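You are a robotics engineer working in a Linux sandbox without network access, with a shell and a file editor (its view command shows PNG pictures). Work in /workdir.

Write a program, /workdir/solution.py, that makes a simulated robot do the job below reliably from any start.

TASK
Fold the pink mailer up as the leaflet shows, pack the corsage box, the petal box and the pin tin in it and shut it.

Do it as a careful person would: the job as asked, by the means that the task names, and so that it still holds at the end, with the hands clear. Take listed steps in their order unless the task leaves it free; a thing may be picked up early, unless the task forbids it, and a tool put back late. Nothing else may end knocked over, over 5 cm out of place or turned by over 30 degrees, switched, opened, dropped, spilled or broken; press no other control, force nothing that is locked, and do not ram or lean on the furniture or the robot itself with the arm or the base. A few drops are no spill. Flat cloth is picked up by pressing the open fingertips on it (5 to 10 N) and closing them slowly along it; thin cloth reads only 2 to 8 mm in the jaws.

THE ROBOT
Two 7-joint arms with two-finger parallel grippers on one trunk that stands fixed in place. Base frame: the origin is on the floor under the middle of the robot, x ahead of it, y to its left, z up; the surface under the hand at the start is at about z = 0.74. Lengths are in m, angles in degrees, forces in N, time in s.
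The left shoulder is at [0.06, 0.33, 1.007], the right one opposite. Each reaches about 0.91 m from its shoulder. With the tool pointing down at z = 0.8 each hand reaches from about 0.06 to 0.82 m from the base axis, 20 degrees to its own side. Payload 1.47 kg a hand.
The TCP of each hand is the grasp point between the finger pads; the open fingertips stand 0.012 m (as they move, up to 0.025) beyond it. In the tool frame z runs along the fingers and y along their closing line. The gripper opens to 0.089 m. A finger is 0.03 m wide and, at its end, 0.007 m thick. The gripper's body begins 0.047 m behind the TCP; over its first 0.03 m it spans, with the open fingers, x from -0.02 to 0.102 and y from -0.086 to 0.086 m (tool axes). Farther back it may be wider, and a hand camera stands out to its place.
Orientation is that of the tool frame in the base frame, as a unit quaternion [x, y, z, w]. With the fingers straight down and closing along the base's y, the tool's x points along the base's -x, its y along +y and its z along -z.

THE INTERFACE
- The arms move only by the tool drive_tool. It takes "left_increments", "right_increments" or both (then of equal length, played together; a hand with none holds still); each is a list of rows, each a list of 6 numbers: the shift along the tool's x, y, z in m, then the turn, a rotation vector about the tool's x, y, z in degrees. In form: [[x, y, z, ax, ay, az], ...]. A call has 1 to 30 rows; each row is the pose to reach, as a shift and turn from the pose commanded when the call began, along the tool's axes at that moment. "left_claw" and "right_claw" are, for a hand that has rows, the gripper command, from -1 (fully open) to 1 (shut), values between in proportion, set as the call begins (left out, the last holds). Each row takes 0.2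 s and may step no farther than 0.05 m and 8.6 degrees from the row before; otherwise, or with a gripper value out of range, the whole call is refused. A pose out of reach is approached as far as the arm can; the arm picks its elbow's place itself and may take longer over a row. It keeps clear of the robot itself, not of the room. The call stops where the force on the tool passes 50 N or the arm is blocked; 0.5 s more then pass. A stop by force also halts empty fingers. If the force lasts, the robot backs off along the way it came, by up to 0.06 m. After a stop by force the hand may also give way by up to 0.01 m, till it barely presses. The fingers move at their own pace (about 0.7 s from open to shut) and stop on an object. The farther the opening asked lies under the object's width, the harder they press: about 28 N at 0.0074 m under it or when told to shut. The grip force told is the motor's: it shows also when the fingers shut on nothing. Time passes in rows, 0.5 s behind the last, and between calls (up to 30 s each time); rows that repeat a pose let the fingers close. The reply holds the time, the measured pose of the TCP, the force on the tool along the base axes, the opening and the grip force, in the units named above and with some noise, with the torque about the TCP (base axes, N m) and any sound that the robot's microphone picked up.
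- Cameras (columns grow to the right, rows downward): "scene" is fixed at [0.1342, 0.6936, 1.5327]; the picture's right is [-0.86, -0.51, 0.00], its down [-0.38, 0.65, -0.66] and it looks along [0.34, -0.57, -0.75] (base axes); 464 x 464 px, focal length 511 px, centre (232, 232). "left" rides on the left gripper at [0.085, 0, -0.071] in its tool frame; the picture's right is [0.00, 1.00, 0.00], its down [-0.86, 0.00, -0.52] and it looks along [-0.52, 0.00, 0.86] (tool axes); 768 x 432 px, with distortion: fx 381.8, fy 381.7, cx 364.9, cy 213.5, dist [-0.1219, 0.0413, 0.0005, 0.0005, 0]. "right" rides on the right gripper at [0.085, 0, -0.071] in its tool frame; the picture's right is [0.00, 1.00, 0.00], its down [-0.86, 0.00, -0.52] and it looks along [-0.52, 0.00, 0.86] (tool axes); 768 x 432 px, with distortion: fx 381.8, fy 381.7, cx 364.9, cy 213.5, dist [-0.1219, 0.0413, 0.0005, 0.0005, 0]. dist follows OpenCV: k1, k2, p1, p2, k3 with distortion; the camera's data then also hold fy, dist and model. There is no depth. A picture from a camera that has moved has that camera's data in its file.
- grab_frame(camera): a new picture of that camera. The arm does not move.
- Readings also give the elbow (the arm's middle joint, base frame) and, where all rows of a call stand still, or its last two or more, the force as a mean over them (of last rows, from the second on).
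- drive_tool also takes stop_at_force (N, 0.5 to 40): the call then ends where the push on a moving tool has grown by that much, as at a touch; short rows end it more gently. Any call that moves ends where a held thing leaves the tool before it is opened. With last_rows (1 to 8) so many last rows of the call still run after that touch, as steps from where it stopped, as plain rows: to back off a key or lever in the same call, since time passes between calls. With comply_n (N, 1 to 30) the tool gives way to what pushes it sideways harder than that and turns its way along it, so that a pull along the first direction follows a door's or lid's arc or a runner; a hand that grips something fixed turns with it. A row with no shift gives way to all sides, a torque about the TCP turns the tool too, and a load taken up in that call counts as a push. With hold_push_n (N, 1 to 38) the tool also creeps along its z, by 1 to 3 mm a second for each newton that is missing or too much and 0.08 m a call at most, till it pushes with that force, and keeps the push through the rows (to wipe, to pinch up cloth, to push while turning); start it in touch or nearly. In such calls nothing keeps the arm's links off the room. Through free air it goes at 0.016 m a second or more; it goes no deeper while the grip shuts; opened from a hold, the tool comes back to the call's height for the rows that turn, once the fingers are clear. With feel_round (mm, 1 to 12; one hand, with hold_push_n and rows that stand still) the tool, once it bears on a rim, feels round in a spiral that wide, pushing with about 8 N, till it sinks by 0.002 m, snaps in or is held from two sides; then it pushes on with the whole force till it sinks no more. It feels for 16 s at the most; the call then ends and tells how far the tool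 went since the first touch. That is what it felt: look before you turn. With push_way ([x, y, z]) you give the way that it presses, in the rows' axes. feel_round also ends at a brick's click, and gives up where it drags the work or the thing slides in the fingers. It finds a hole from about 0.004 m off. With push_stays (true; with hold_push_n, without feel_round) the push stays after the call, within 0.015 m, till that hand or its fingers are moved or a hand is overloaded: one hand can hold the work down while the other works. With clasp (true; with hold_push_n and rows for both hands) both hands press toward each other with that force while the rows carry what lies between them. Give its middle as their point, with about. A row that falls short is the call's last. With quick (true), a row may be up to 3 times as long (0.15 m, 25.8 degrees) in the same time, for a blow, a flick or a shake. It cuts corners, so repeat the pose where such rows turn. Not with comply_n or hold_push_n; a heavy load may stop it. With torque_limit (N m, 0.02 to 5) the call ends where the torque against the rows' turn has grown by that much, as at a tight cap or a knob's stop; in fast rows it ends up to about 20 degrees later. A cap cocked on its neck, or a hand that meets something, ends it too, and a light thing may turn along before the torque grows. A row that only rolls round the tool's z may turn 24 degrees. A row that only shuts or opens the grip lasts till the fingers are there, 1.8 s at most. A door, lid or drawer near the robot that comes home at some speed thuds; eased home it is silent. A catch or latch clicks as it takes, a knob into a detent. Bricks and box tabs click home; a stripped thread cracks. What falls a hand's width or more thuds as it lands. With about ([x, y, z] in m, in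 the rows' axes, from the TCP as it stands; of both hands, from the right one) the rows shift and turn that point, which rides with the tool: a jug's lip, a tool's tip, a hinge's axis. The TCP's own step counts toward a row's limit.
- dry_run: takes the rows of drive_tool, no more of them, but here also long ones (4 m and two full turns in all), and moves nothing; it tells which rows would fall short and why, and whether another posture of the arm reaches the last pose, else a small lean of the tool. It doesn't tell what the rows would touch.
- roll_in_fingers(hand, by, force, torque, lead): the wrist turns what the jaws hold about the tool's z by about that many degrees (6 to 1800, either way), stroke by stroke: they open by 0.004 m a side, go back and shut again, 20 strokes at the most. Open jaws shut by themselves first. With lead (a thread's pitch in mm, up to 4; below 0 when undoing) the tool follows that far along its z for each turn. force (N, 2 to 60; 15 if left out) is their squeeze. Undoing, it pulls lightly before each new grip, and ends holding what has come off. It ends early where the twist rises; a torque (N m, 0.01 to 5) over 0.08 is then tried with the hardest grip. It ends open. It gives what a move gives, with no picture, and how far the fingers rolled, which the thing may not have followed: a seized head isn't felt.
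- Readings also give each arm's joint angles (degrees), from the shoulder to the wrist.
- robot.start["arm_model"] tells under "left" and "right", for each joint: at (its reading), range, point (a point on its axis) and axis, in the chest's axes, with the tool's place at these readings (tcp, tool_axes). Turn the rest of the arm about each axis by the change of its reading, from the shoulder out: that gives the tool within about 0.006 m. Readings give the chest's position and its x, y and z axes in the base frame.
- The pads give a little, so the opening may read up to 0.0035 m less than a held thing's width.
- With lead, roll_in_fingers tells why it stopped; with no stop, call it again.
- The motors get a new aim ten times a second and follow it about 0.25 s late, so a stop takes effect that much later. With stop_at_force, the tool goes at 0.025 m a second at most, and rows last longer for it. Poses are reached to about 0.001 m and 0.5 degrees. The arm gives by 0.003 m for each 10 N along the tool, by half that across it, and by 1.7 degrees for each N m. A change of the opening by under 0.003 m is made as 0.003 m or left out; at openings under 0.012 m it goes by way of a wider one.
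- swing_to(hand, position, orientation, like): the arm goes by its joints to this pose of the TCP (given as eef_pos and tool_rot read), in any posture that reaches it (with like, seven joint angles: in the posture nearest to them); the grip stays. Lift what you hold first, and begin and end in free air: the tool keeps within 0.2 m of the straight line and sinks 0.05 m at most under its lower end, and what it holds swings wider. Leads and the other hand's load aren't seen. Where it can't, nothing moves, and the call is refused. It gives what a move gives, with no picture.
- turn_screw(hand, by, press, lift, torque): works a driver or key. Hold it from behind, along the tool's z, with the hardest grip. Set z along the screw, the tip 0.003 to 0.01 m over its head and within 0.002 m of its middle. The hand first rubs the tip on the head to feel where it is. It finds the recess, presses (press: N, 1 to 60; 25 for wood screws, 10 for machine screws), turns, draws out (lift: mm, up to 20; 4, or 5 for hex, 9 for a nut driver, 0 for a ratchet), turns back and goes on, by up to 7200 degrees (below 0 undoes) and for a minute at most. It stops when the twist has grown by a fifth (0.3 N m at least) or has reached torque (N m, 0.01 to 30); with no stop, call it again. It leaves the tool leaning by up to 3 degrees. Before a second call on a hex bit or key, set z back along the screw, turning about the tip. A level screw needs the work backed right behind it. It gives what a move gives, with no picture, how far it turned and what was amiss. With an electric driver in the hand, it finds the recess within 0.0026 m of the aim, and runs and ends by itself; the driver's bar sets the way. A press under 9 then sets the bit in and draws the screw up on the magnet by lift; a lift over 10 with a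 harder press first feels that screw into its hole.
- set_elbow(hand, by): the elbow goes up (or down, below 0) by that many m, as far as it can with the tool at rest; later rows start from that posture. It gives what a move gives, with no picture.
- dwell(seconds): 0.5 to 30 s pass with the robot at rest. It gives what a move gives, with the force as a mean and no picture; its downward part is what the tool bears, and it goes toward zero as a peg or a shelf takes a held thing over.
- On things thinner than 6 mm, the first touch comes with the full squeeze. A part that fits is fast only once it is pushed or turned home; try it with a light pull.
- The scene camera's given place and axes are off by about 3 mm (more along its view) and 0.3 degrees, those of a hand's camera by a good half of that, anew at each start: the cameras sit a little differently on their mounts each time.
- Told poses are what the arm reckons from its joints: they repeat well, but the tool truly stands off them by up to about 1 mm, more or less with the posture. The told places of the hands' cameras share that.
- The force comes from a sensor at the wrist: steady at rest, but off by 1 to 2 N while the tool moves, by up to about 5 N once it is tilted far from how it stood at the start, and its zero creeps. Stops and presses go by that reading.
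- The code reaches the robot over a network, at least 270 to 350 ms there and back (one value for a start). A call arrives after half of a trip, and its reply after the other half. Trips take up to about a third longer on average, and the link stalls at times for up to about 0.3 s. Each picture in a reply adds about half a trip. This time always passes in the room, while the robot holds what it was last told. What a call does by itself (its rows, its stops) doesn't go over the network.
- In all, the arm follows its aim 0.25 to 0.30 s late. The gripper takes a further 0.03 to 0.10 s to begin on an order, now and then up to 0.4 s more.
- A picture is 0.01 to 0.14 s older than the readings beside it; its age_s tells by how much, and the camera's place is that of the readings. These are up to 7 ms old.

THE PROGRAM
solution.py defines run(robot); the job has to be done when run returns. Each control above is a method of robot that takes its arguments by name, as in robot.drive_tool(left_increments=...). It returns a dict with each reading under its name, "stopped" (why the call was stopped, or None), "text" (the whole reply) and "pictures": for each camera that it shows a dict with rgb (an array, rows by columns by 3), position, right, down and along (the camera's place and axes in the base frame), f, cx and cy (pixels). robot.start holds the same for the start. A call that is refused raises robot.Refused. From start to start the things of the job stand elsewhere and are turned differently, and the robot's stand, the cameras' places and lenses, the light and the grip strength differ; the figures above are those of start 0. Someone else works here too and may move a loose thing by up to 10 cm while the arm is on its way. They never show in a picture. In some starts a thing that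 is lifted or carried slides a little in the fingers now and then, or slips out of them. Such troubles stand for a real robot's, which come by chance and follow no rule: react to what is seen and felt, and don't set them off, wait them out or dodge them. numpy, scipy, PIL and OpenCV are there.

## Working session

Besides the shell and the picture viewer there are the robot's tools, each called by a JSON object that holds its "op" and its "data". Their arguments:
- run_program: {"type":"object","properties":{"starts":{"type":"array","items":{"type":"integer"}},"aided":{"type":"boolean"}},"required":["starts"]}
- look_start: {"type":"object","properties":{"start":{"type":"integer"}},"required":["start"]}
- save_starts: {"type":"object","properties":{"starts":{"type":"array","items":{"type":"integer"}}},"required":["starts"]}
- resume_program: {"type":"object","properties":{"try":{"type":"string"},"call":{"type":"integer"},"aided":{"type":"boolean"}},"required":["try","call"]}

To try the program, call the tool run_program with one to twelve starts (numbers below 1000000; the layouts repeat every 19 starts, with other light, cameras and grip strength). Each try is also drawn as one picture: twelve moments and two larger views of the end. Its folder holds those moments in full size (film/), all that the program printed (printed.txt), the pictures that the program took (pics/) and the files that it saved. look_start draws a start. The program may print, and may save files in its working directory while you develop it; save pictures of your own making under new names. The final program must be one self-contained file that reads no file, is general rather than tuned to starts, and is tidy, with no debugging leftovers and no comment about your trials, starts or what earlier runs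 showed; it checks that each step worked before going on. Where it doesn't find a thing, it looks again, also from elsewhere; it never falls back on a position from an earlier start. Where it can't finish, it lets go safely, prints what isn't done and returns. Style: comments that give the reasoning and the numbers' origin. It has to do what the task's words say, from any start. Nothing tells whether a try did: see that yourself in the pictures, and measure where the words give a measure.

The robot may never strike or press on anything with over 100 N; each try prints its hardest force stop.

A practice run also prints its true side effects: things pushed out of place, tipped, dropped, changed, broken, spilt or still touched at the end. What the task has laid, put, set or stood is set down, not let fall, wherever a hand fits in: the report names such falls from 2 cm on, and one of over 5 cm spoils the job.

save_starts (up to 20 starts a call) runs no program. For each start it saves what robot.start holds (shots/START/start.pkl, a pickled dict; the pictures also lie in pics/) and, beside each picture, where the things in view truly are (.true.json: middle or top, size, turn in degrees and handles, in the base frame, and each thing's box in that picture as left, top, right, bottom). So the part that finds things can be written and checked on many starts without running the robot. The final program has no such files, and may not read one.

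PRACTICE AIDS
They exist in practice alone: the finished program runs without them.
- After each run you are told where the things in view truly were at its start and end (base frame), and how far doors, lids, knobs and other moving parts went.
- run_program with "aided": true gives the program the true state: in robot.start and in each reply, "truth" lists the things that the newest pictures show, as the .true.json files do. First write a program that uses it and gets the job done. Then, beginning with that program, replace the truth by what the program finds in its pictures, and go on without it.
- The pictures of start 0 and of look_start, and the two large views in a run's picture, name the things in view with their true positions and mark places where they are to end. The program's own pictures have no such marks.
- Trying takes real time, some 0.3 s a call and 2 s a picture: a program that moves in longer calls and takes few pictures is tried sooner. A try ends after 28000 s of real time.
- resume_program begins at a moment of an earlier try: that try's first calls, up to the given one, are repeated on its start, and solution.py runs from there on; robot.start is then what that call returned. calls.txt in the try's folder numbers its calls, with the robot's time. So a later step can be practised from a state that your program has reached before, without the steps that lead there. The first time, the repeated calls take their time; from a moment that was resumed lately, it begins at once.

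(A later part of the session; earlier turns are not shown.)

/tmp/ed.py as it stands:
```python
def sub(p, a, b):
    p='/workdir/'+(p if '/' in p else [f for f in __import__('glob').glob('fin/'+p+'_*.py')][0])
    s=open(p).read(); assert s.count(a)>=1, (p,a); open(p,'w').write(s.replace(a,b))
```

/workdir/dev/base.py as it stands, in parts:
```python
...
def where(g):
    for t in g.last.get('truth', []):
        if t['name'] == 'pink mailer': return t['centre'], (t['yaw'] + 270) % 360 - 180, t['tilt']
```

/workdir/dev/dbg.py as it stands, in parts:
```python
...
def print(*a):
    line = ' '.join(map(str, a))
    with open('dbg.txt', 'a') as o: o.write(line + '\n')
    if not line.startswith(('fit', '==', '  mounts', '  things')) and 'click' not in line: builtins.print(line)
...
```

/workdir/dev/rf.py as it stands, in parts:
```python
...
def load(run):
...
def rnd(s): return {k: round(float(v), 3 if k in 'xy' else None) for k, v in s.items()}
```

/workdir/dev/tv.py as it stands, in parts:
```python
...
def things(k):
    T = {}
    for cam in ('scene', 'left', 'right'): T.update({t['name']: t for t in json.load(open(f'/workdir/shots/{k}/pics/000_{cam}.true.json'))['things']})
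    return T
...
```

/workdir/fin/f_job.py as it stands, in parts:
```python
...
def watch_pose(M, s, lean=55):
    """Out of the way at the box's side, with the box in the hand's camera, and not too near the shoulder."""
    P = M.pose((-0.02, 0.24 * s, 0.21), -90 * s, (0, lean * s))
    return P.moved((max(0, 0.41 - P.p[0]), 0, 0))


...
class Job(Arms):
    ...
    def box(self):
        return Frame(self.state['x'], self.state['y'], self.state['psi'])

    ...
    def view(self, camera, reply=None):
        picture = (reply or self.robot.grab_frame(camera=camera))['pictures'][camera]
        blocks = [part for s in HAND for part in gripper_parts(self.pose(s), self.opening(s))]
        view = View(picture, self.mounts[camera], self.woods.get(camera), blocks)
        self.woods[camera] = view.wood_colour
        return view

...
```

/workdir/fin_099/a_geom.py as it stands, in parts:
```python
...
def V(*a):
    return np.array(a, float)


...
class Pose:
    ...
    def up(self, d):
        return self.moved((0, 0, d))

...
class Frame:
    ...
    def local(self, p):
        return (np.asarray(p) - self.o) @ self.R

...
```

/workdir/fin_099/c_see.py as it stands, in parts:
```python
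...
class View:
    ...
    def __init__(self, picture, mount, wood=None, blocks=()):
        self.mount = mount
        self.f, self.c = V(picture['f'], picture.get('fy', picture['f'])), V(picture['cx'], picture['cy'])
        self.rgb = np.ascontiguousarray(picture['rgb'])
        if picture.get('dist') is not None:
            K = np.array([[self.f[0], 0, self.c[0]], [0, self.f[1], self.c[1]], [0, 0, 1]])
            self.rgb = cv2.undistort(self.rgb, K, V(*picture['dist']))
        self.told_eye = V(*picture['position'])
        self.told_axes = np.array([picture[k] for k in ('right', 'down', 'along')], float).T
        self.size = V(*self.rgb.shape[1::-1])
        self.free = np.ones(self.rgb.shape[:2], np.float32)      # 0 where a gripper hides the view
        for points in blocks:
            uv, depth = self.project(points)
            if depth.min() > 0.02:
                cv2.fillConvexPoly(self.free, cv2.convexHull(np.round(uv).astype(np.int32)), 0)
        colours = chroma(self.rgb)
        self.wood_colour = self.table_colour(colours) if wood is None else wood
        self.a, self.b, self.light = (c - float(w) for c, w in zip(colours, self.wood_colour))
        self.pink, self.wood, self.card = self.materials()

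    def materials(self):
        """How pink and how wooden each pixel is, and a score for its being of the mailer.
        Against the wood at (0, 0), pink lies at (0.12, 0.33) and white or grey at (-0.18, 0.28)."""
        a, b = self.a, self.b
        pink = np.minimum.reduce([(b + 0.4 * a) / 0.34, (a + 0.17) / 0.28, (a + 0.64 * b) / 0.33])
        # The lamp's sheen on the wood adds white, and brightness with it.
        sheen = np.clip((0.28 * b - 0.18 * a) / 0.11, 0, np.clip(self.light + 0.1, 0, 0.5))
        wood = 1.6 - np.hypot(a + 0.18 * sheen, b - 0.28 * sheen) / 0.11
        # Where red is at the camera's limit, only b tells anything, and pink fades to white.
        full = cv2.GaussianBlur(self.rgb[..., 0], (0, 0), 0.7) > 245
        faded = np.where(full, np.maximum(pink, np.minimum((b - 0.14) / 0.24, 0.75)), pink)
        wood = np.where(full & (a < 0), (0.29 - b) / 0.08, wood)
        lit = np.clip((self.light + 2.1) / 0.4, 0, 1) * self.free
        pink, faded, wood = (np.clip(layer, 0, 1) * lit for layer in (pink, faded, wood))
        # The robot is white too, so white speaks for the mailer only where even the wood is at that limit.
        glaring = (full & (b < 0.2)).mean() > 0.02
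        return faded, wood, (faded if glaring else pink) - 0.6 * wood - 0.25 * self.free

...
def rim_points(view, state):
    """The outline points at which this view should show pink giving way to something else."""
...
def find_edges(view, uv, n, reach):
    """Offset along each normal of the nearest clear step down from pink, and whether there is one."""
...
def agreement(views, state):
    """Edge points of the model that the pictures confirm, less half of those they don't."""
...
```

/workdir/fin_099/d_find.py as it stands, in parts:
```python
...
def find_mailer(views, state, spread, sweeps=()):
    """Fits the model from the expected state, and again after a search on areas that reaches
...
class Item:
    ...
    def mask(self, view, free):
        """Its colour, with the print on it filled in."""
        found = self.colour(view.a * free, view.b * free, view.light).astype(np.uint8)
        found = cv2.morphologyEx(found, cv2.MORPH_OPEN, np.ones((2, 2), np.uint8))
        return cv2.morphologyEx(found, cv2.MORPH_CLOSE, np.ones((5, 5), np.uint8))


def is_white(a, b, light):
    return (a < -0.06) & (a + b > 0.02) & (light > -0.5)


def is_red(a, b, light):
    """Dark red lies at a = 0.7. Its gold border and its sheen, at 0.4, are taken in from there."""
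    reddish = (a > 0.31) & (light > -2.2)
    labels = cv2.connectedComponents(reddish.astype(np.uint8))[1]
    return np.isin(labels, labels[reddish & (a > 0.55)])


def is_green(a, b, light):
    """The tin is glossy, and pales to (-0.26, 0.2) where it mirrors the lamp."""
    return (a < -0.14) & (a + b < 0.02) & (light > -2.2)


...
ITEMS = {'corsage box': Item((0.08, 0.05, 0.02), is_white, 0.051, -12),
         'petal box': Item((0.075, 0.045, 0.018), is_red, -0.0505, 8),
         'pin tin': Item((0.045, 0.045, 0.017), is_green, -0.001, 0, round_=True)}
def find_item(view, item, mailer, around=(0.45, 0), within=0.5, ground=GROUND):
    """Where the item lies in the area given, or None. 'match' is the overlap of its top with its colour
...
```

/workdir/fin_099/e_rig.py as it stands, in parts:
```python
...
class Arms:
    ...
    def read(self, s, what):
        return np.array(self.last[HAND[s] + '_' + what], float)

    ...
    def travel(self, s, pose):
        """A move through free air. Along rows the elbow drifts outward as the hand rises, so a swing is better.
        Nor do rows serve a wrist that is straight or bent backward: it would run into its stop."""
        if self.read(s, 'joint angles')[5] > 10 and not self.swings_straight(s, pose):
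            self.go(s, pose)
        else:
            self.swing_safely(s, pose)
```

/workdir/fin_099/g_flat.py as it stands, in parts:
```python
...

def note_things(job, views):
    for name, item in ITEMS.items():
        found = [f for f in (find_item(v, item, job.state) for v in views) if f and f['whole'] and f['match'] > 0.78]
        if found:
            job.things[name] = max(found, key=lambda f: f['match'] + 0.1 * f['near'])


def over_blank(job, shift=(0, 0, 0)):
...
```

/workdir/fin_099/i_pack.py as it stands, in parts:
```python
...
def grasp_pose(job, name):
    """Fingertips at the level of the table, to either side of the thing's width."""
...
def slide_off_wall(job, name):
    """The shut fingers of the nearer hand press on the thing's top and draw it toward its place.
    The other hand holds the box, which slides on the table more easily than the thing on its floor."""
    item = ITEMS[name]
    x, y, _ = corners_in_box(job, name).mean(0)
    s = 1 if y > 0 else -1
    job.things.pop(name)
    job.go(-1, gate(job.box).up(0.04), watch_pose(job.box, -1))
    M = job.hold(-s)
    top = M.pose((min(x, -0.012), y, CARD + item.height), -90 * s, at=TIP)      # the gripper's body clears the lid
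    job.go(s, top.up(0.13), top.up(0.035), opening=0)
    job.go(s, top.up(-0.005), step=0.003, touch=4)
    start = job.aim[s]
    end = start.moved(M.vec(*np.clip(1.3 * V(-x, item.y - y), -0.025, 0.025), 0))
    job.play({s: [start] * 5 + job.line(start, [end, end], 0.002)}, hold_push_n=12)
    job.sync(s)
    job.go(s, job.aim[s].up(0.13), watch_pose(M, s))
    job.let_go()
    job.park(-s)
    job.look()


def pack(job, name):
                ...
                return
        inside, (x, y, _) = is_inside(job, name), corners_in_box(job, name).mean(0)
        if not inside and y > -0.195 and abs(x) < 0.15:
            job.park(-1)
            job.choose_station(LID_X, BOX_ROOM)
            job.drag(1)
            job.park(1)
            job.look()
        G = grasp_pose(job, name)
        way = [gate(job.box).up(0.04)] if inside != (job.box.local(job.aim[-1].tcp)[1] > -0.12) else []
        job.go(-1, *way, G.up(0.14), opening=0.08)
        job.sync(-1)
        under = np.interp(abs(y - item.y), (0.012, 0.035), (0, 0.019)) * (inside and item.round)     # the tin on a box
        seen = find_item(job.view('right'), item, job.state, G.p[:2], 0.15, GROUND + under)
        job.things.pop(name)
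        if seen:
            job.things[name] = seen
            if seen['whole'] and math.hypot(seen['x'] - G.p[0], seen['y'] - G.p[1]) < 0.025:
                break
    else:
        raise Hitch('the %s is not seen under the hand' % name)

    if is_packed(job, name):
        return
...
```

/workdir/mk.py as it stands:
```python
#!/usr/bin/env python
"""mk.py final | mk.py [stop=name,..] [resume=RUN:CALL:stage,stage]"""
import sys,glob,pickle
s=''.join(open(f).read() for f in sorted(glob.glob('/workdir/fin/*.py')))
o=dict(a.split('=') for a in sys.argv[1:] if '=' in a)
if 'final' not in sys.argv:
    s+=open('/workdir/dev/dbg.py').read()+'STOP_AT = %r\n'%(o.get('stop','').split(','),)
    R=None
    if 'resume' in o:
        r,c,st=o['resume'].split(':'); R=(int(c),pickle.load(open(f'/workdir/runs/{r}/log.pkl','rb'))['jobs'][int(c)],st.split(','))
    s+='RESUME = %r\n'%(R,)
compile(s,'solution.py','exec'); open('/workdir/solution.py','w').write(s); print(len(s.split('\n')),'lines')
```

```bash
cd /workdir; cat > /tmp/e1.py <<'E'
exec(open('/tmp/ed.py').read())
sub('c', """        full = cv2.GaussianBlur(self.rgb[..., 0], (0, 0), 0.7) > 245
        faded = np.where(full,""", """        faded = np.where(full,""")
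sub('c', """        a, b = self.a, self.b
        pink =""", """        a, b, full = self.a, self.b, self.full
        pink =""")
sub('c', """        self.pink, self.wood, self.card = self.materials()""", """        self.full = cv2.GaussianBlur(self.rgb[..., 0], (0, 0), 0.7) > 245      # red is at the camera's limit
        self.pink, self.wood, self.card = self.materials()""")
sub('c', "# Where red is at the camera's limit, only b", "# Where red is full, only b")
sub('c', "only where even the wood is at that limit.", "only where even the wood's red is full.")
sub('d', "found = self.colour(view.a * free, view.b * free, view.light).astype(np.uint8)", "found = self.colour(view, view.a * free, view.b * free).astype(np.uint8)")
sub('d', """def is_white(a, b, light):
    return (a < -0.06) & (a + b > 0.02) & (light > -0.5)""", """def is_white(view, a, b):
    return (a < -0.06) & (a + b > 0.02) & (view.light > -0.5)""")
sub('d', "def is_red(a, b, light):", "def is_red(view, a, b):")
sub('d', "(a > 0.31) & (light > -2.2)", "(a > 0.31) & (view.light > -2.2)")
sub('d', '''def is_green(a, b, light):
    """The tin is glossy, and pales to (-0.26, 0.2) where it mirrors the lamp."""
    return (a < -0.14) & (a + b < 0.02) & (light > -2.2)''', '''def is_green(view, a, b):
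    """The tin is glossy, and pales to (-0.26, 0.2) where it mirrors the lamp.
    Wood whose red is cut off by glare looks as green as that, and is left out."""
    return (a < -0.14) & (a + b < 0.02) & (view.light > -2.2) & ~view.full''')
sub('g', """def note_things(job, views):
    for name, item in ITEMS.items():
        found = [f for f in (find_item(v, item, job.state) for v in views) if f and f['whole'] and f['match'] > 0.78]
        if found:
""", '''def note_things(job, views):
    """Notes the things whose place is not known. They come from the right, so none can lie beyond the box."""
    for name in ITEMS.keys() - job.things.keys():
        found = [f for f in (find_item(v, ITEMS[name], job.state) for v in views) if f and f['whole'] and f['match'] > 0.78
                 and not (job.state and job.box.local(V(f['x'], f['y'], 0))[1] > 0.1)]
        if found:
''')
sub('i', """        G = grasp_pose(job, name)
        way = [gate""", """        G = grasp_pose(job, name)
        job.things.pop(name)        # unless it is seen there again, it will be looked for anew
        way = [gate""")
sub('i', """        job.things.pop(name)
        if seen:""", """        if seen:""")
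E
python /tmp/e1.py; cat fin/j_lid.py | sed -n 1,125p; awk '$1>=270' runs/099_start139/calls.txt | awk '{printf "%s:%s ", $1, substr($4,1,1)}'; ls runs/099_start139/pics | grep png | awk -F_ '$1>=320' | tr '\n' ' '
```

```text
# ---------------------------------------------------------------- the lid

# Corners of the two shut fingertips and of their thicker part behind, from the tip, in tool axes.
FINGERTIP = np.array([(x, y, 0) for x in (-0.015, 0.015) for y in (-0.006, 0.006)]
                     + [(x, y, -0.012) for x in (-0.011, 0.011) for y in (-0.013, 0.013)])


def touching(P, point, normal):
    """Pose P, placed so that the shut fingers just touch the card at this point of its middle plane."""
    return P.put(point + normal * (CARD / 2 + (FINGERTIP @ (P.R.T @ -normal)).max()), TIP)


def toward_front(M, angle):
    """Direction at this angle from the blank's x, over the top toward the front wall."""
    return M.vec(cs(angle)[0], 0, cs(angle)[1])


def lid_pose(M, A, x, y, up, s, lean, at):
    """A pose given as for an upright lid (x behind it, up from its hinge), turned with it to angle A."""
    return M.pose(LID_HINGE + V(x, y, up), -90 * s, lean, at).turned(M.vec(0, 1, 0), 90 - A, M.pt(*LID_HINGE))


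def wing_pose(M, A, s, x, out, opening, swing=0):
    """From the side, the front fingertip at x behind the lid and `out` beyond the wing's hinge."""
    y = s * (0.092 + out)
    return lid_pose(M, A, x, y, 0.072 if s > 0 else 0.06, s, (0, 75 * s), (0, s * opening / 2, tip_z(opening))).turned(
        V(0, 0, -s), swing, M.pt(LID_HINGE[0] + x, y, 0))


def fold_wing(job, M, A, s, openings):
    """A finger rolls the wing round to the lid's inside, with the other finger behind the lid.
    Closing them then creases it without any push on the box. The hand stays on."""
    w = 0.051
    job.go(s, wing_pose(M, A, s, 0.028, 0.08, w, 15), wing_pose(M, A, s, 0.028, 0.04, w, 15), opening=w)
    job.go(s, *(wing_pose(M, A, s, 0.014 * cs(a)[0] - 0.039 * cs(a)[1], 0.037 * cs(a)[0] + 0.004 * cs(a)[1], w, 15 - a / 6)
                for a in range(0, 91, 15)), wing_pose(M, A, s, -0.039, -0.011, w), step=0.007)
    job.state[SIDE[s] + ' wing'] = 98
    job.grip(s, 0.036, wing_pose(M, A, s, -0.033, -0.011, 0.036))
    job.go(s, wing_pose(M, A, s, -0.033, -0.033, 0.036), step=0.006)
    for w in openings:
        if job.grip(s, w, wing_pose(M, A, s, 0.0015 - max(w, 0.007), -0.033, max(w, 0.007))) < 0.009:
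            break
    if not 0.004 < job.opening(s) < openings[-1] + 0.011:
        raise Hitch('the wing is not between the fingers')


def leave_wing(job, M, A, s):
    for w in (0.025, 0.045, 0.07):
        job.grip(s, w, wing_pose(M, A, s, 0.003 - w, -0.033, w))
    job.go(s, wing_pose(M, A, s, 0.008 - w, -0.03, w), wing_pose(M, A, s, 0.008 - w, 0.06, w), step=0.025)


def fold_flap(job, M, A):
    """A shut left finger bends the tuck flap to 150 degrees, which leaves it at 79. Farther, and it would not
    spring against the front wall to keep the lid shut; less, and steering it in would push the box away."""
    def bending(angle):
        P = M.pose((0, 0, 0), -90, (np.interp(angle, (0, 60, 150), (12, 0, -12)), 15))
        point = (M.pt(*LID_HINGE) + 0.12 * toward_front(M, A) + M.vec(0, -0.01, 0)
                 + np.interp(angle, (0, 60), (0.043, 0.038)) * toward_front(M, A + angle))
        return touching(P, point, toward_front(M, A + angle - 90))

    job.go(1, bending(-25).up(0.04), bending(-25), opening=0)
    job.go(1, *(bending(a) for a in range(-15, 121, 15)), step=0.01)
    job.state['flap'] = 79
    job.go(1, *(bending(a) for a in (135, 142, 149, 155, 155)), step=0.005)
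    job.go(1, *(bending(a) for a in range(140, 59, -20)), bending(60).up(0.03), step=0.015)


def fold_lid_parts(job):
    """The left hand steadies the lid by its flap while the right folds its wing. The right then
    holds on, and the left folds the flap and the other wing."""
    job.let_go()
    job.both([watch_pose(job.box, 1)], [gate(job.box).up(0.05), watch_pose(job.box, -1)])
    job.drag(1)
    job.park(1)
    job.look({'lid': job.angle('lid')})
    flat = job.angle('flap') < 25
    M, A = job.box if flat else job.hold(1), job.lid_angle

    def on_flap(up):
        return lid_pose(M, A, 0, -0.04 + 0.36 * (up - 0.125), up, 1, (0, 20), TIP)

    above = M.pose((0.03, 0.15, 0.28), -90, (0, 25))
    if flat:
        job.go(1, above, on_flap(0.21), on_flap(0.195), opening=0.05)
        job.go(1, on_flap(0.125), step=0.015)
        job.pinch(1, 'tuck flap')
    fold_wing(job, M, A, -1, (0.018, 0, 0))
    if flat:
        job.release(1, 0.03, on_flap(0.2))
    else:
        job.let_go()
        job.go(1, above)
    if job.angle('flap') < FLAP_IN:
        fold_flap(job, M, A)
    if job.angle('L wing') < WING_IN:
        job.go(1, M.pose((0.08, 0.18, 0.24), -90, (5, 50)))
        # Shut only to 13 mm, this wing rests just past 90 degrees: clear of the wall, and of the things.
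        fold_wing(job, M, A, 1, (0.026, 0.013) if job.angle('L wing') < 60 else (0.022, 0))
        leave_wing(job, M, A, 1)
    job.go(1, watch_pose(M, 1).up(0.12))
    leave_wing(job, M, A, -1)
    job.travel(-1, watch_pose(M, -1).up(0.12))       # high enough to have the flap in the picture
    job.look({'flap': 79, 'L wing': 90, 'R wing': 103}, sweep(0, 125, 'flap', 'L wing', 'R wing'))


SPAN = 0.085     # opening of the left hand across the lid's hinge


def on_lid(M, angle):
    """The open left hand, its front finger on the lid. From 142 degrees on it turns about the other
    fingertip, which then stands behind the back wall as a stop: the light box slides under 0.3 N."""
    a, axis = max(angle, 142), M.vec(0, 1, 0)
    P = M.pose((0.064, -0.024, 0.054), -90, (0, 40), (-0.015, -SPAN / 2, tip_z(SPAN)))
    P = P.turned(axis, 187 - a, P.p).about((-0.015, SPAN / 2, tip_z(SPAN)))
    return P.turned(axis, 0.2 * (angle - a), P.p).moved(SPAN * (toward_front(M, angle) - toward_front(M, a)))


def from_front(M, point, normal):
    """The shut right fingers on something that faces the robot."""
    return touching(M.pose((0, 0, 0), 90, (-25, -48)), point, normal)


270:d 271:d 272:g 273:d 274:d 275:d 276:d 277:d 278:g 279:g 280:d 281:s 282:s 283:g 284:g 285:d 286:d 287:d 288:d 289:d 290:d 291:d 292:d 293:d 294:d 295:d 296:d 297:d 298:d 299:d 300:d 301:d 302:d 303:d 304:d 305:d 306:d 307:d 308:d 309:d 310:d 311:d 312:d 313:d 314:d 315:s 316:g 317:g 318:d 319:d 320:g 321:g 322:d 323:d 324:d 325:d 326:d 327:d 328:d 329:s 330:g 331:g 332:d 333:g 334:g 335:d 336:d 337:d 338:d 339:d 340:d 341:d 342:d 343:d 344:d 345:d 346:d 347:d 348:d 349:d 350:d 351:d 352:d 353:s 354:g 355:g 356:d 357:s 358:s 359:g 360:g 361:d 362:g 363:g 364:d 365:d 366:d 367:d 368:d 369:d 370:d 371:d 372:d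 373:d 374:d 375:d 376:d 377:d 378:d 379:d 380:d 381:d 382:d 383:d 384:d 385:d 386:s 387:g 388:g 389:d 390:d 391:d 392:d 393:d 394:d 395:d 396:d 397:d 398:d 399:d 400:d 401:g 402:g 403:d 404:d 405:d 406:d 407:d 408:d 409:s 410:g 411:g 322_right.png 323_left.png 327_left.png 328_right.png 362_left.png 363_right.png 366_left.png 367_right.png 377_left.png 378_right.png 380_left.png 381_right.png 402_left.png 403_right.png 407_left.png 408_right.png 410_left.png 411_right.png 436_left.png 437_right.png 451_left.png 452_right.png 461_left.png 462_right.png 
```

```bash
cd /workdir; python - <<'E'
from PIL import Image
d='runs/099_start139/pics/'
im=Image.new('RGB',(1536,1296))
for r,(a,b) in enumerate(((362,363),(402,403),(436,437))):
    im.paste(Image.open(d+'%d_left.png'%a),(0,432*r)); im.paste(Image.open(d+'%d_right.png'%b),(768,432*r))
im.resize((1280,1080)).save('/tmp/a.png')
E
sed -n 1,72p fin/d_find.py | cut -c1-150; sed -n '/^def find_mailer/,$p' fin/c_see.py | head -60; grep -n "fit #3" runs/100_start139/dbg.txt | cut -c1-160
```

```text
# ---------------------------------------------------------------- finding things

def sweep(low, high, *hinges):
    """For each hinge, the angles at which to try it."""
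    return [[{name: angle} for angle in range(low, high, 4)] for name in hinges]


def find_mailer(views, state, spread, sweeps=()):
    """Fits the model from the expected state, and again after a search on areas that reaches
    much farther. The alternatives in each of the `sweeps` are then tried, so that a fold
    that failed is seen as it is. Returns state, errors, share that agrees, count."""
    layers = [shrunk(v.card, 4) for v in views]
    steps = {k: 0.04 if k in ('x', 'y') else 12 for k, d in spread.items() if k in ('x', 'y', 'psi') or d > 6}
    rough, _ = climb(lambda s: area_score(views, layers, faces(s), 4), state, steps, 3)
    fit = max((fit_edges(views, s, spread) for s in (state, rough)), key=lambda f: agreement(views, f[0]))
    state = fit[0]
    for changes in sweeps:
        best = max(({**state, **change} for change in changes), key=lambda s: agreement(views, s))
        if agreement(views, best) > agreement(views, state) + 2:      # two points may agree by chance
            state = best
    if state is not fit[0]:
        fit = max(fit, fit_edges(views, state, spread), key=lambda f: agreement(views, f[0]))
    return fit


def search_mailer(views, state):
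    """A rough place for the mailer, in its present shape, anywhere within reach. Shut, it looks
    much the same from both ends, so a heading that is known is only varied a little."""
    layers = [shrunk(v.card, 8) for v in views]

    def score(s):
        return area_score(views, layers, faces(s), 8)

    headings = state['psi'] + V(-25, 0, 25) if state else range(-90, 91, 30)
    grid = [{**state, 'x': x, 'y': y, 'psi': psi} for x in np.arange(0.3, 0.65, 0.08)
            for y in np.arange(-0.1, 0.45, 0.08) for psi in headings]
    seeds = sorted(grid, key=score)[-6:]
    return max((climb(score, s, {'x': 0.03, 'y': 0.03, 'psi': 12}, 2) for s in seeds), key=lambda r: r[1])[0]


def table_edge(views, y):
    """The table's front edge near y as a Frame on it, from where the wood ends; None if unseen."""
    xs, ys = np.arange(0.14, 0.42, 0.001), y + np.arange(-0.3, 0.3, 0.005)
    X, Y = np.meshgrid(xs, ys)
    points = []
    for v in views:
        uv, depth = v.project(np.stack([X, Y, np.full(X.shape, TABLE)], -1))
        seen = v.inside(uv, 2) & (depth > 0.02) & (v.sample(v.free, uv) > 0.9)
        top = v.sample(v.wood * (v.light > -0.75).astype(np.float32), uv)
        rest = np.maximum(top, v.sample(v.pink * (v.light > -0.4).astype(np.float32), uv))
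        for row_y, t, r, ok in zip(ys, top, rest, seen):
            # wood for 8 mm behind the edge, neither wood nor card for 15 mm before it
            rises = [i for i in np.flatnonzero((t[1:] > 0.5) & (t[:-1] <= 0.5)) if 18 <= i < len(xs) - 10
                     and ok[i - 18:i + 10].all() and t[i + 2:i + 10].mean() > 0.7 and r[i - 17:i - 2].mean() < 0.25]
            if rises:
                i = rises[0]
                points.append((xs[i] + 0.001 * (0.5 - t[i]) / (t[i + 1] - t[i]), row_y - y))
    if len(points) < 25:
        return None
    x, dy = np.array(points).T
    line = V(0, np.median(x))
    for band in (0.02, 0.006, 0.003):
        near = abs(x - np.polyval(line, dy)) < band
        if near.sum() < 20:
            return None
        line = np.polyfit(dy[near], x[near], 1)
    return Frame(line[1], y, -math.degrees(math.atan(line[0])))


GROUND = TABLE + 0.0045    # things lie on the board (6 mm) or on the box's floor (3 mm)
50:fit #318 q=0.85 n=489 err 1.2 -0.7 -1.0 flap 115/77 LW 91/88 RT 90/93 RI 90/86 RW 108/104
53:fit #332 q=0.84 n=207 err 0.2 -1.5 0.9 flap 99/103 RI 90/86 RW 108/103
54:fit #341 q=0.98 n=481 err 0.7 -1.5 -0.4 lid 90/92 flap 89/88 RI 90/86 RW 108/103
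```

View /tmp/a.png

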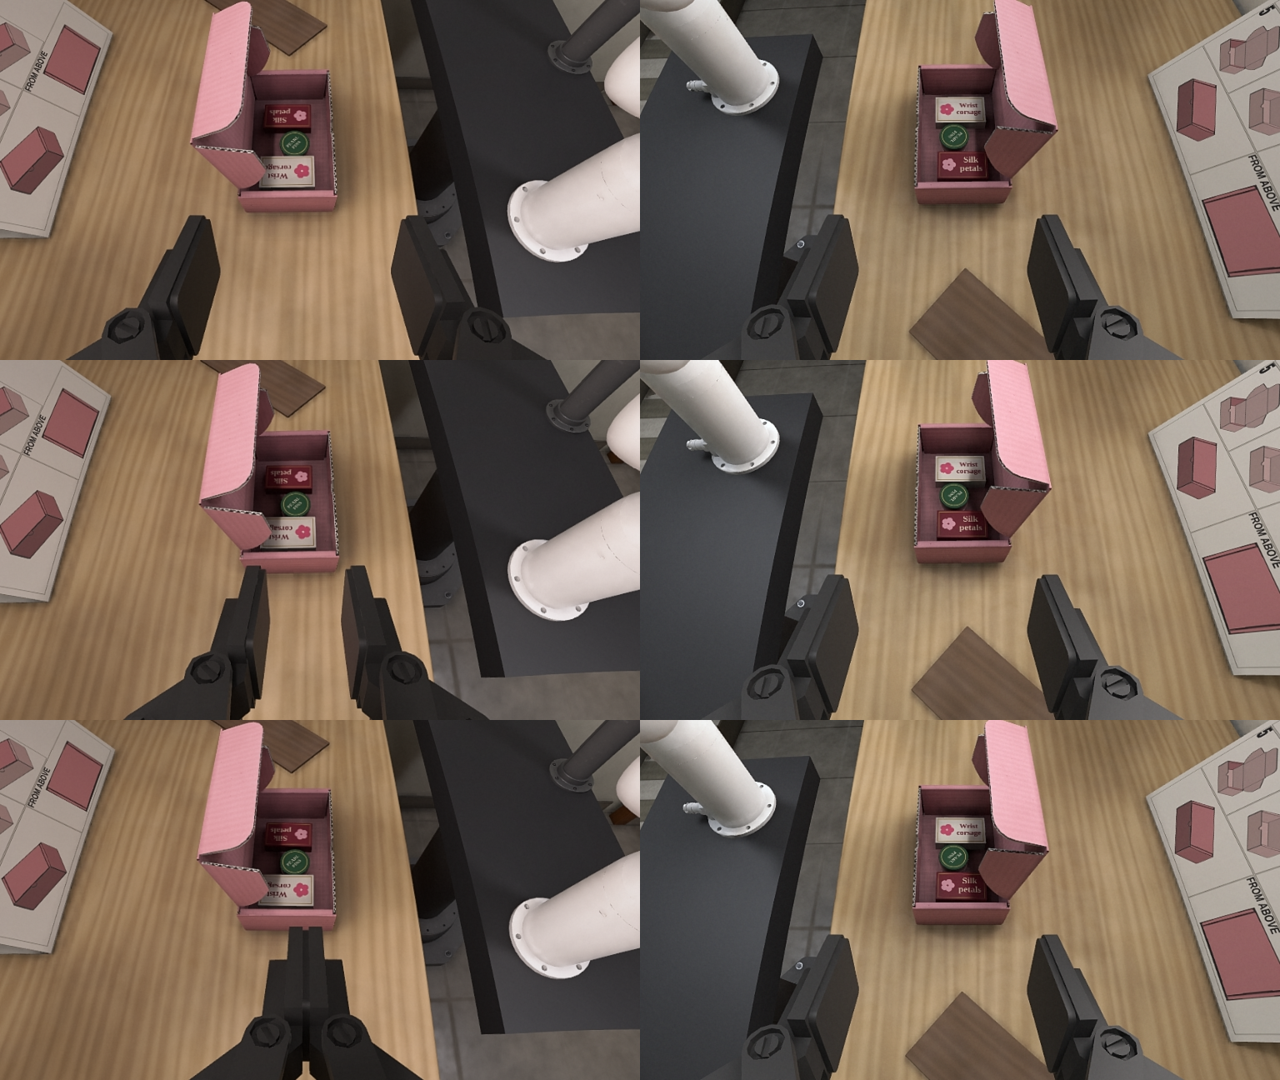

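```bash
cd /workdir; ls dev; sed -n '/^def edge_points/,$p' fin/c_see.py | cut -c1-160; grep -n "^def " fin/c_see.py; grep -h "fit #.*LW.*RW" runs/0[789]*/dbg.txt runs/10*/dbg.txt | grep -o "flap [0-9]*/[0-9]*" | sort | uniq -c | sort -k1 -n -r | head -30 | tr '\n' ';'
```

```text
arm.py
base.py
blank_avg.png
dbg.py
e1.py
e10.py
e2.py
e3.py
e4.py
e5.py
e6.py
e7.py
e8.py
e9.py
edges.json
geo.py
grip.py
ik1.py
lay.py
mock.py
null.py
p_col.py
p_ear.py
p_flap.py
p_in.py
p_lid.py
p_out.py
p_out2.py
p_pack.py
p_roll.py
rf.py
s1.py
s2.py
s3.py
sl.py
smoke.py
t1.py
t2.py
t3.py
t4.py
t5.py
t6.py
t7.py
t8.py
t9.py
top.py
tv.py
vis.py
x1.py
x2.py
x3.py
x4.py
5:def chroma(rgb):
12:def gripper_parts(pose, opening):
114:def area_score(views, layers, polygons, shrink):
119:def shrunk(layer, shrink):
124:def climb(score, state, steps, halvings):
142:def rim_points(view, state):
169:def find_edges(view, uv, n, reach):
182:def agreement(views, state):
193:def fit_edges(views, state, spread, mounts=()):
      4 flap 77/78;      2 flap 78/78;      2 flap 78/77;      2 flap 76/78;      1 flap 97/103;      1 flap 89/88;      1 flap 83/77;      1 flap 81/80;      1 flap 81/79;      1 flap 81/78;      1 flap 81/77;      1 flap 80/77;      1 flap 79/78;      1 flap 77/77;      1 flap 75/78;      1 flap 74/78;      1 flap 73/78;      1 flap 73/76;      1 flap 62/62;      1 flap 40/77;      1 flap 127/78;      1 flap 124/74;      1 flap 121/82;      1 flap 120/78;      1 flap 120/77;      1 flap 118/77;      1 flap 115/77;      1 flap 111/102;
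```

```bash
cd /workdir; sed -n 110,235p fin/c_see.py; cat dev/rf.py | head -40; sed -n 125,200p fin/j_lid.py
```

```text
                cv2.fillConvexPoly(mask, uv[i:j], 1, shift=4)
        return mask


def area_score(views, layers, polygons, shrink):
    """Sum of each view's layer over what the polygons cover."""
    return sum(float((layer * v.outline(polygons, shrink)).sum()) for v, layer in zip(views, layers))


def shrunk(layer, shrink):
    h, w = layer.shape[0] // shrink, layer.shape[1] // shrink
    return cv2.resize(layer[:h * shrink, :w * shrink], (w, h), interpolation=cv2.INTER_AREA)


def climb(score, state, steps, halvings):
    """Pattern search: step along each unknown while that raises the score."""
    best, steps = score(state), dict(steps)
    for _ in range(halvings + 1):
        for _ in range(12):
            before = best
            for key, d in steps.items():
                for trial in ({**state, key: state.get(key, 0) + d}, {**state, key: state.get(key, 0) - d}):
                    s = score(trial)
                    if s > best:
                        best, state = s, trial
                        break
            if best == before:
                break
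        steps = {k: d / 2 for k, d in steps.items()}
    return state, best


def rim_points(view, state):
    """The outline points at which this view should show pink giving way to something else."""
    placed, rows = place(state), []
    for i, (name, (R, t)) in enumerate(placed.items()):
        p, eye = PANELS[name], (view.eye - t) @ R
        z = CARD if eye[2] > CARD / 2 else 0
        rim, out = np.c_[p.rim, np.full(len(p.rim), z)], np.c_[p.out, np.zeros(len(p.rim))]
        along = np.c_[-p.out[:, 1], p.out[:, 0], np.zeros(len(p.rim))]
        (uv, depth), (ua, _), (uo, _), (ub, _) = (
            view.project(q @ R.T + t) for q in (rim, rim + 0.001 * along, rim + 0.001 * out, rim + V(0, 0, CARD - 2 * z)))
        n = (ua - uv)[:, ::-1] * (1, -1)
        n /= np.linalg.norm(n, axis=1)[:, None] + 1e-9
        n *= np.sign(((uo - uv) * n).sum(1))[:, None]
        stripe = p.cut & (((ub - uv) * n).sum(1) > 3.5)
        ok = (depth > 0.04) & view.inside(uv, 5)
        rows.append(np.c_[np.full(len(uv), i), rim, uv, n, depth, stripe][ok])
    rows = np.concatenate(rows)
    if not len(rows):
        return (), (), (), ()
    uv, n, depth, stripe = rows[:, 4:6], rows[:, 6:8], rows[:, 8], rows[:, 9] > 0
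    here, within, near, beyond = first_hit(
        placed, view.eye, view.rays(np.concatenate([uv + k * n for k in (0, -4, 2.5, 6)]))).reshape(4, -1)
    ok = (here > depth - 0.001) & np.isfinite(within) & (stripe | (np.isinf(near) & np.isinf(beyond)))
    ok &= view.sample(view.free, uv[:, None] + V(-4, 0, 5)[:, None] * n[:, None]).min(1) > 0.9
    return rows[ok, 0].astype(int), rows[ok, 1:4], uv[ok], n[ok]


def find_edges(view, uv, n, reach):
    """Offset along each normal of the nearest clear step down from pink, and whether there is one."""
    k = np.arange(-reach - 3, reach + 4)
    p = view.sample(view.pink, uv[:, None] + k[:, None] * n[:, None])
    m = len(k)
    step = (p[:, :m - 5] + p[:, 1:m - 4]) / 2 - (p[:, 3:m - 2] + p[:, 4:m - 1]) / 2
    at = k[2:m - 3]
    best = np.argmax(step * np.exp(-0.5 * (at / reach) ** 2), 1)
    i = np.arange(len(uv))
    fall = np.maximum(np.stack([p[i, best + j] - p[i, best + j + 1] for j in range(4)], 1), 0)
    return at[best] + fall @ V(-1.5, -0.5, 0.5, 1.5) / (fall.sum(1) + 1e-6), step[i, best] > 0.28


def agreement(views, state):
    """Edge points of the model that the pictures confirm, less half of those they don't."""
    total = 0
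    for v in views:
        _, _, uv, n = rim_points(v, state)
        if len(uv):
            offset, found = find_edges(v, uv, n, 4)
            total += (1.5 * found * np.exp(-(offset / 3) ** 2) - 0.5).sum()
    return total


def fit_edges(views, state, spread, mounts=()):
    """Least squares on the pink edges. `spread` gives the unknowns and how far each may be off;
    the camera mounts given are solved for as well. Returns the state, the standard
    error of each unknown, and the share and count of edge points that agree."""
    keys = list(spread)
    sigma = np.r_[list(spread.values()), [0.003, 0.003, 0.003, 0.3, 0.3, 0.3] * len(mounts)]
    x0 = np.concatenate([[state.get(k, 0) for k in keys], *mounts])
    x, state = x0.copy(), dict(state)

    def apply(x):
        state.update(zip(keys, x))
        for j, m in enumerate(mounts):
            m[:] = x[len(keys) + 6 * j:][:6]
        return np.array([np.c_[R, t] for R, t in place(state).values()])

    for reach in (16, 12, 8, 5, 4, 3):
        points = []
        for v in views:
            panel, local, uv, n = rim_points(v, state)
            if len(uv):
                offset, found = find_edges(v, uv, n, reach)
                points.append((v, panel, np.c_[local, np.ones(len(uv))], uv + offset[:, None] * n, n, found))
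        if not points:
            return state, dict(spread), 0.0, 0

        def misfit(x):
            T = apply(x)
            return np.concatenate([((v.project(np.einsum('nij,nj->ni', T[panel], local))[0] - goal) * n).sum(1)
                                   for v, panel, local, goal, n, _ in points])

        found = np.concatenate([p[5] for p in points])
        r = misfit(x)
        J = np.stack([(misfit(x + 0.01 * sigma * e) - r) / 0.01 for e in np.eye(len(x))], 1)
        d = np.zeros(len(x))
        for scale in (1, 0.5, 0.3):
            # Neighbouring points err alike, so ten of them count as one measurement of a pixel.
            w = 0.1 * found / (1 + ((r + J @ d) / (scale * reach)) ** 2) ** 2
            H = J.T @ (w[:, None] * J) + np.eye(len(x))
            d = -np.linalg.solve(H, J.T @ (w * r) + (x - x0) / sigma)
        x = x + d * sigma
        agree = found & (abs(misfit(x)) < 3)
    errors = dict(zip(keys, np.sqrt(np.diag(np.linalg.inv(H))) * sigma))
    return state, errors, float(agree.mean()), int(agree.sum())
"""replay the fits of a run"""
exec(open('/workdir/dev/tv.py').read())
def load(run):
    L = pickle.load(open(f'/workdir/runs/{run}/log.pkl', 'rb'))
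    files = sorted(glob.glob(f'/workdir/runs/{run}/pics/*.png'), key=lambda f: int(f.split('/')[-1].split('_')[0]))
    own = [m for m in L['views'] if m['tag'][0]]
    path = {m['tag']: f for m, f in zip(own[::-1], files[::-1])}
    meta = {m['tag']: m for m in L['views']}
    def get(tag):
        m = meta[tag]; f = path.get(tag) or f'/workdir/runs/{run}/pics/000_{tag[1]}.png'
        assert f.endswith(tag[1] + '.png'), (f, tag)
        class P: pass
        blocks = []
        for tcp, R, w in m['hands']:
            p = P(); p.tcp, p.R = tcp, R; blocks += gripper_parts(p, w)
        v = view(f, m['wood'], m['mount'], blocks); v.path = f; return v
    L['get'] = get
    return L
def rnd(s): return {k: round(float(v), 3 if k in 'xy' else None) for k, v in s.items()}

def lower_lid(job):
    """The left hand brings the lid down to 146 degrees, while a right finger holds the box by a wall's top.
    On the way it bends the lid to 158, so that its fold no longer pushes the box off the stop."""
    M, A = job.box, min(job.lid_angle, 140)

    def on_wall(z):
        return M.pose((-0.037, -0.093, z), 0, (0, -65), TIP)

    if A < 125:
        job.go(-1, on_wall(0.09).moved(M.vec(0, -0.08, 0.04)), on_wall(0.085), opening=0)
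        job.go(-1, on_wall(0.06), step=0.002, touch=4)
        job.go(-1, job.aim[-1].up(-0.006), step=0.003)
    behind = 0.025 * toward_front(M, A - 90) + M.vec(0.006, 0, 0)
    job.go(1, on_lid(M, A).moved(behind + M.vec(0.01, 0.16, 0.02)), on_lid(M, A).moved(behind), opening=SPAN)
    job.state['lid'] = 45
    if job.go(1, *(on_lid(M, a) for a in np.linspace(A, 158, 20)), step=0.01, touch=20):
        raise Hitch('something catches under the lid')
    job.go(1, on_lid(M, 152), on_lid(M, 146), step=0.01)


def tuck_flap(job):
    """A right finger, in line with the stop, steers the flap in while the lid goes down: at 152
    degrees of the lid, the flap's end is level with the front wall and clears it from 102 on."""
    M = job.box

    def steering(lid, flap):
        hinge = M.pt(*LID_HINGE) + 0.12 * toward_front(M, lid) + M.vec(0, -0.016, 0)
        down = toward_front(M, lid + flap)
        reach = min(0.04, (hinge[2] - TABLE - 0.086) / -down[2])       # the fingertip stays above the front wall
        return from_front(M, hinge + reach * down, toward_front(M, lid + flap - 90))

    first = steering(146, 55).moved(M.vec(-0.02, 0, 0.01))
    aside = first.moved(M.vec(0, -0.1, 0))
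    lower_lid(job)
    job.go(-1, job.aim[-1].moved(M.vec(0, -0.02, 0.02)), aside, step=0.03, opening=0)
    for flap in (114, 117, 120):      # each new try steers farther
        job.both([on_lid(M, 146)], [first], step=0.03)
        job.go(-1, *(steering(146, a) for a in np.linspace(60, flap, 6)), step=0.005)
        angles = np.linspace(146, 158, 8)
        job.play({1: [on_lid(M, a) for a in angles],
                  -1: [steering(a, np.interp(a, (153, 158), (flap, flap - 4))) for a in angles]})
        job.go(-1, job.aim[-1].moved(M.vec(-0.035, -0.015, 0.01)), aside, step=0.03)
        # On top of the wall the flap props up the lid; outside of it, it springs back to 79 degrees.
        if job.go(1, on_lid(M, 163), step=0.002, touch=5):
            continue
        if not job.fit([job.view(HAND[s]) for s in HAND], {'lid': 71, 'flap': 99}, sweep(59, 104, 'flap'), least=0.4):
            raise Hitch('the mailer is not seen as expected')
        if job.angle('flap') > 90:
            return
    raise Hitch('the flap does not go in')


def shut_lid(job):
    """Only friction keeps the lid shut. So while the left hand presses it home, the right pushes the front
    wall snug against the flap, and the left then lifts off too slowly for the lid to gather speed."""
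    M = job.box
    wall = from_front(M, M.pt(-0.0615, -0.03, 0.052), M.vec(-1, 0, 0))
    if job.lid_angle < 160:
        tuck_flap(job)
    else:
        job.both([on_lid(M, 160).moved(M.vec(0.01, y, 0.04)) for y in (0.14, 0)] + [on_lid(M, 160)],
                 [wall.moved(M.vec(-0.04, -0.1, 0.05))], openings={1: SPAN, -1: 0})
    job.go(1, *(on_lid(M, a) for a in range(164, 191, 4)), step=0.003, touch=12)
    down = job.aim[1]
    job.both([down.up(-0.004)], [wall.moved(M.vec(-0.04, -0.04, 0.03)), wall.moved(M.vec(-0.02, 0, 0))], step=0.02)
    job.go(-1, wall.moved(M.vec(0.012, 0, 0)), step=0.002, touch=3)
    job.go(-1, job.aim[-1].moved(M.vec(-0.025, -0.02, 0.02)), step=0.01)
    job.go(1, down.moved(M.vec(0.003, 0, 0.008)), step=0.001)

    # With its camera underneath, the left hand looks level along the lid, where any gap stands out.
    level = M.pose((0, 0.2, 0.12), 90, (0, 38))
    job.both([job.aim[1].up(0.07), level.up(0.06), level], [watch_pose(M, -1, 70)], step=0.03)
    inside = [{'lid': a, 'flap': 179 - a} for a in range(70, 93, 2)]
    outside = [{'lid': a, 'flap': f} for a in range(35, 70, 5) for f in range(40, 91, 10)]
    job.look({'lid': 90, 'flap': 89}, [inside + outside])
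```

```bash
cd /workdir; python mk.py final >/dev/null; head -12 dev/tv.py; cat > /tmp/z.py <<'E'
exec(open('/workdir/dev/rf.py').read())
L=load('100_start139'); F=[f for f in L['fits'] if f['tags'][0][0] in range(315,320)][0]
vs=[L['get'](t) for t in F['tags']]; s=F['fit'][0]
print(rnd(F['state'])); print(rnd(s)); print({k:round(v,1) for k,v in F['truth'].items() if k in ('lid','back','flap')})
for a in range(40,126,6): print(a,[round(agreement([v],{**s,'flap':a})) for v in vs],end='; ')
ims=[]
for v in vs:
    row=[]
    for a in (77,115):
        im=cv2.resize(v.rgb,None,fx=2,fy=2); _,_,uv,n=rim_points(v,{**s,'flap':a}); off,found=find_edges(v,uv,n,4)
        for p,f in zip(uv,found): cv2.circle(im,tuple((2*p+0.5).astype(int)),1,(0,255,0) if f else (0,0,255),-1)
        row.append(im[:560,400:1200])
    row.append(np.dstack([cv2.resize((v.pink*255).astype(np.uint8),None,fx=2,fy=2)[:560,400:1200]]*3))
    ims.append(np.hstack(row))
Image.fromarray(np.vstack(ims)).resize((1800,840)).save('/tmp/a.png')
E
python /tmp/z.py
```

```text
"""offline helpers on top of fin/"""
import glob, json, time, pickle, sys
for f in sorted(glob.glob('/workdir/fin/[a-d]_*.py')): exec(compile(open(f).read(), f, 'exec'))
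np.set_printoptions(precision=2, suppress=True, linewidth=200)
def pic(path):
    c = json.load(open(path.replace('.png', '.json'))); c['rgb'] = cv2.imread(path)[:, :, ::-1].copy(); return c
def view(path, wood=None, mount=None, blocks=()):
    p = pic(path); cam = path.split('_')[-1][:-4]
    return View(p, np.zeros(6) if mount is None else mount, wood, blocks)
def things(k):
    T = {}
    for cam in ('scene', 'left', 'right'): T.update({t['name']: t for t in json.load(open(f'/workdir/shots/{k}/pics/000_{cam}.true.json'))['things']})
{'x': 0.448, 'y': 0.201, 'psi': 0, 'front': 90, 'L front ear': 90, 'R front ear': 90, 'back': 90, 'L wing': 90, 'lid': -9, 'L back ear': 90, 'R back ear': 90, 'R outer': 90, 'L outer': 90, 'L top': 90, 'L inner': 90, 'R top': 90, 'R inner': 90, 'R wing': 103, 'flap': 79}
{'x': 0.451, 'y': 0.208, 'psi': -1, 'front': 90, 'L front ear': 90, 'R front ear': 90, 'back': 90, 'L wing': 91, 'lid': -9, 'L back ear': 90, 'R back ear': 90, 'R outer': 90, 'L outer': 90, 'L top': 90, 'L inner': 90, 'R top': 90, 'R inner': 90, 'R wing': 108, 'flap': 115}
{'back': 89.7, 'lid': -7.7, 'flap': 76.9}
40 [132, 149]; 46 [132, 149]; 52 [132, 153]; 58 [143, 165]; 64 [146, 169]; 70 [151, 173]; 76 [158, 175]; 82 [152, 177]; 88 [144, 182]; 94 [139, 183]; 100 [141, 187]; 106 [139, 187]; 112 [140, 187]; 118 [146, 216]; 124 [136, 222]; Traceback (most recent call last):
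  File "/tmp/z.py", line 15, in <module>
    Image.fromarray(np.vstack(ims)).resize((1800,840)).save('/tmp/a.png')
    ^^^^^
NameError: name 'Image' is not defined
```

View /tmp/a.png

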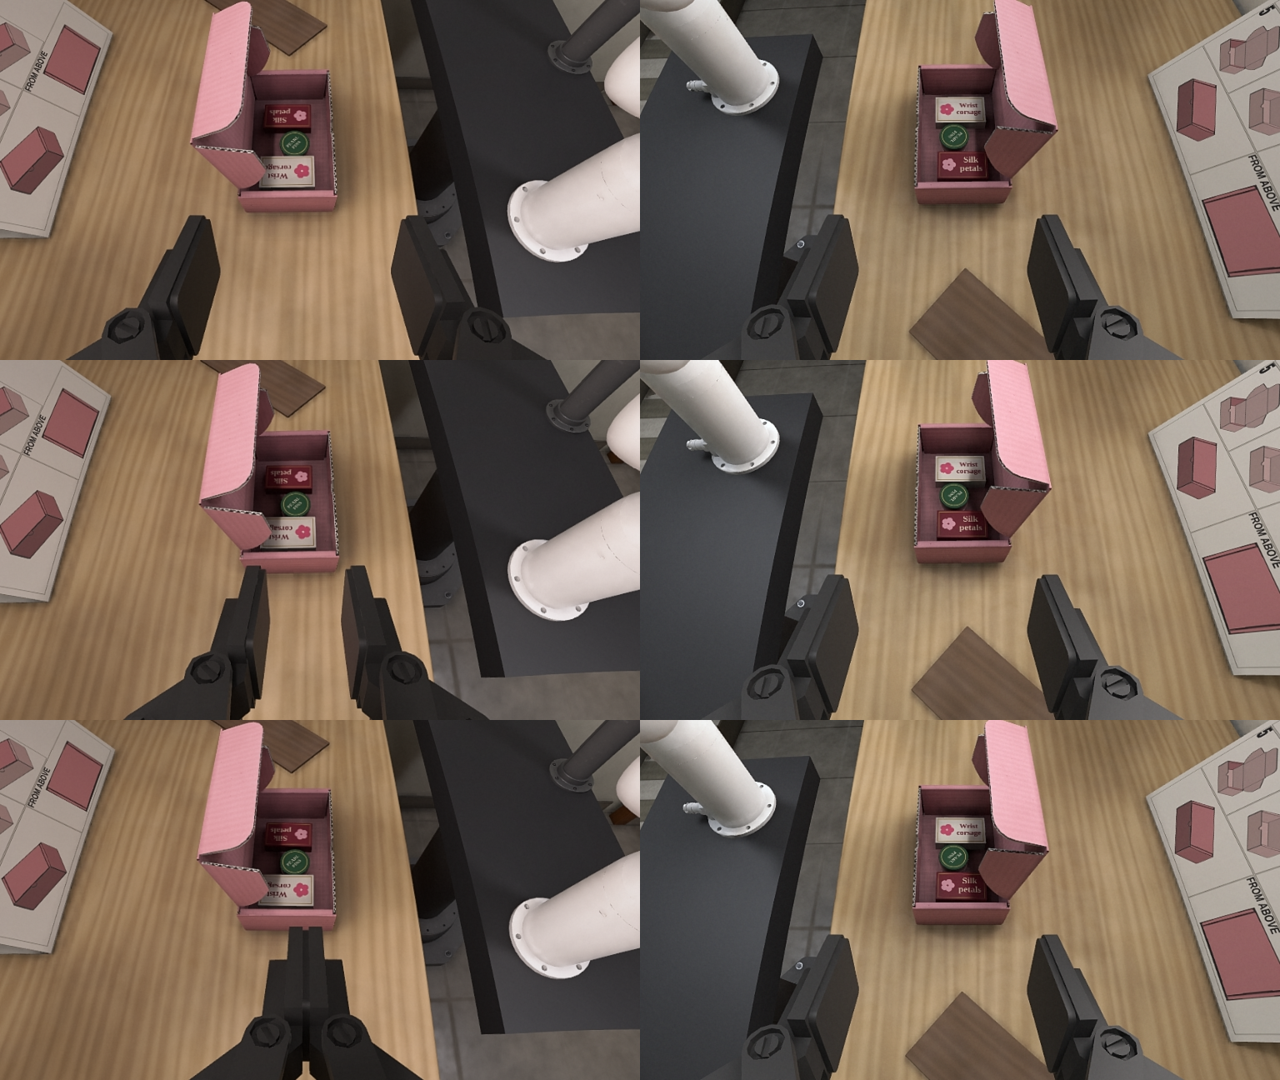

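```bash
cd /workdir; cat > /tmp/z.py <<'E'
exec(open('/workdir/dev/rf.py').read())
L=load('100_start139'); F=[f for f in L['fits'] if f['tags'][0][0] in range(315,320)][0]
meta={m['tag']:m for m in L['views']}
for a,b in ((362,363),(402,403),(436,437)):
    vs=[view('runs/099_start139/pics/%d_%s.png'%(n,t[1]),meta[t]['wood'],meta[t]['mount']) for n,t in zip((a,b),F['tags'])]
    s,e,sh,n=find_mailer(vs,F['state'],F['spread'],F['sweeps'])
    print({k:v for k,v in rnd(s).items() if k in ('x','y','psi','lid','back','flap','L wing','R wing')},round(sh,2))
    for k in ('flap','L wing','R wing'): print('  ',k,*['%d:%d'%(a,agreement(vs,{**s,k:a})) for a in range(0,126,8)])
E
python /tmp/z.py
```

```text
{'x': 0.451, 'y': 0.206, 'psi': -1, 'back': 90, 'L wing': 89, 'lid': -12, 'R wing': 109, 'flap': 74} 0.91
   flap 0:251 8:252 16:255 24:261 32:324 40:293 48:288 56:294 64:321 72:337 80:331 88:325 96:320 104:325 112:322 120:341
   L wing 0:276 8:278 16:274 24:279 32:287 40:304 48:327 56:321 64:326 72:331 80:338 88:341 96:335 104:331 112:329 120:324
   R wing 0:251 8:253 16:254 24:250 32:265 40:284 48:286 56:282 64:286 72:297 80:300 88:297 96:297 104:311 112:336 120:330
{'x': 0.448, 'y': 0.204, 'psi': -1, 'back': 90, 'L wing': 90, 'lid': -10, 'R wing': 107, 'flap': 124} 0.86
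   flap 0:239 8:242 16:243 24:250 32:342 40:273 48:269 56:289 64:304 72:315 80:324 88:317 96:313 104:319 112:319 120:349
   L wing 0:299 8:300 16:300 24:301 32:322 40:333 48:343 56:340 64:345 72:350 80:359 88:361 96:356 104:354 112:361 120:358
   R wing 0:297 8:296 16:296 24:301 32:322 40:347 48:325 56:322 64:322 72:332 80:338 88:340 96:339 104:353 112:374 120:371
{'x': 0.454, 'y': 0.209, 'psi': -2, 'back': 90, 'L wing': 90, 'lid': -9, 'R wing': 109, 'flap': 79} 0.89
   flap 0:246 8:249 16:253 24:272 32:312 40:290 48:289 56:314 64:324 72:329 80:342 88:335 96:334 104:327 112:324 120:334
   L wing 0:275 8:274 16:274 24:275 32:291 40:301 48:321 56:321 64:325 72:330 80:339 88:342 96:336 104:332 112:333 120:330
   R wing 0:269 8:269 16:271 24:270 32:295 40:324 48:300 56:302 64:301 72:313 80:317 88:319 96:317 104:329 112:347 120:345
```

```bash
cd /workdir; cat > /tmp/e2.py <<'E'
exec(open('/tmp/ed.py').read())
sub('j', """    job.travel(-1, watch_pose(M, -1).up(0.12))       # high enough to have the flap in the picture
""", """    job.travel(-1, watch_pose(M, -1, 80))            # nearly level, to see the flap's angle from its end
""")
E
python /tmp/e2.py; grep "== fold_lid_parts" runs/100_start139/dbg.txt runs/100_start147/dbg.txt
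```

```text
runs/100_start139/dbg.txt:== fold_lid_parts #280 t=562
runs/100_start147/dbg.txt:== fold_lid_parts #282 t=561
```

```bash
cd /workdir; python mk.py resume=100_start139:280:close_box
```

```text
2010 lines
```

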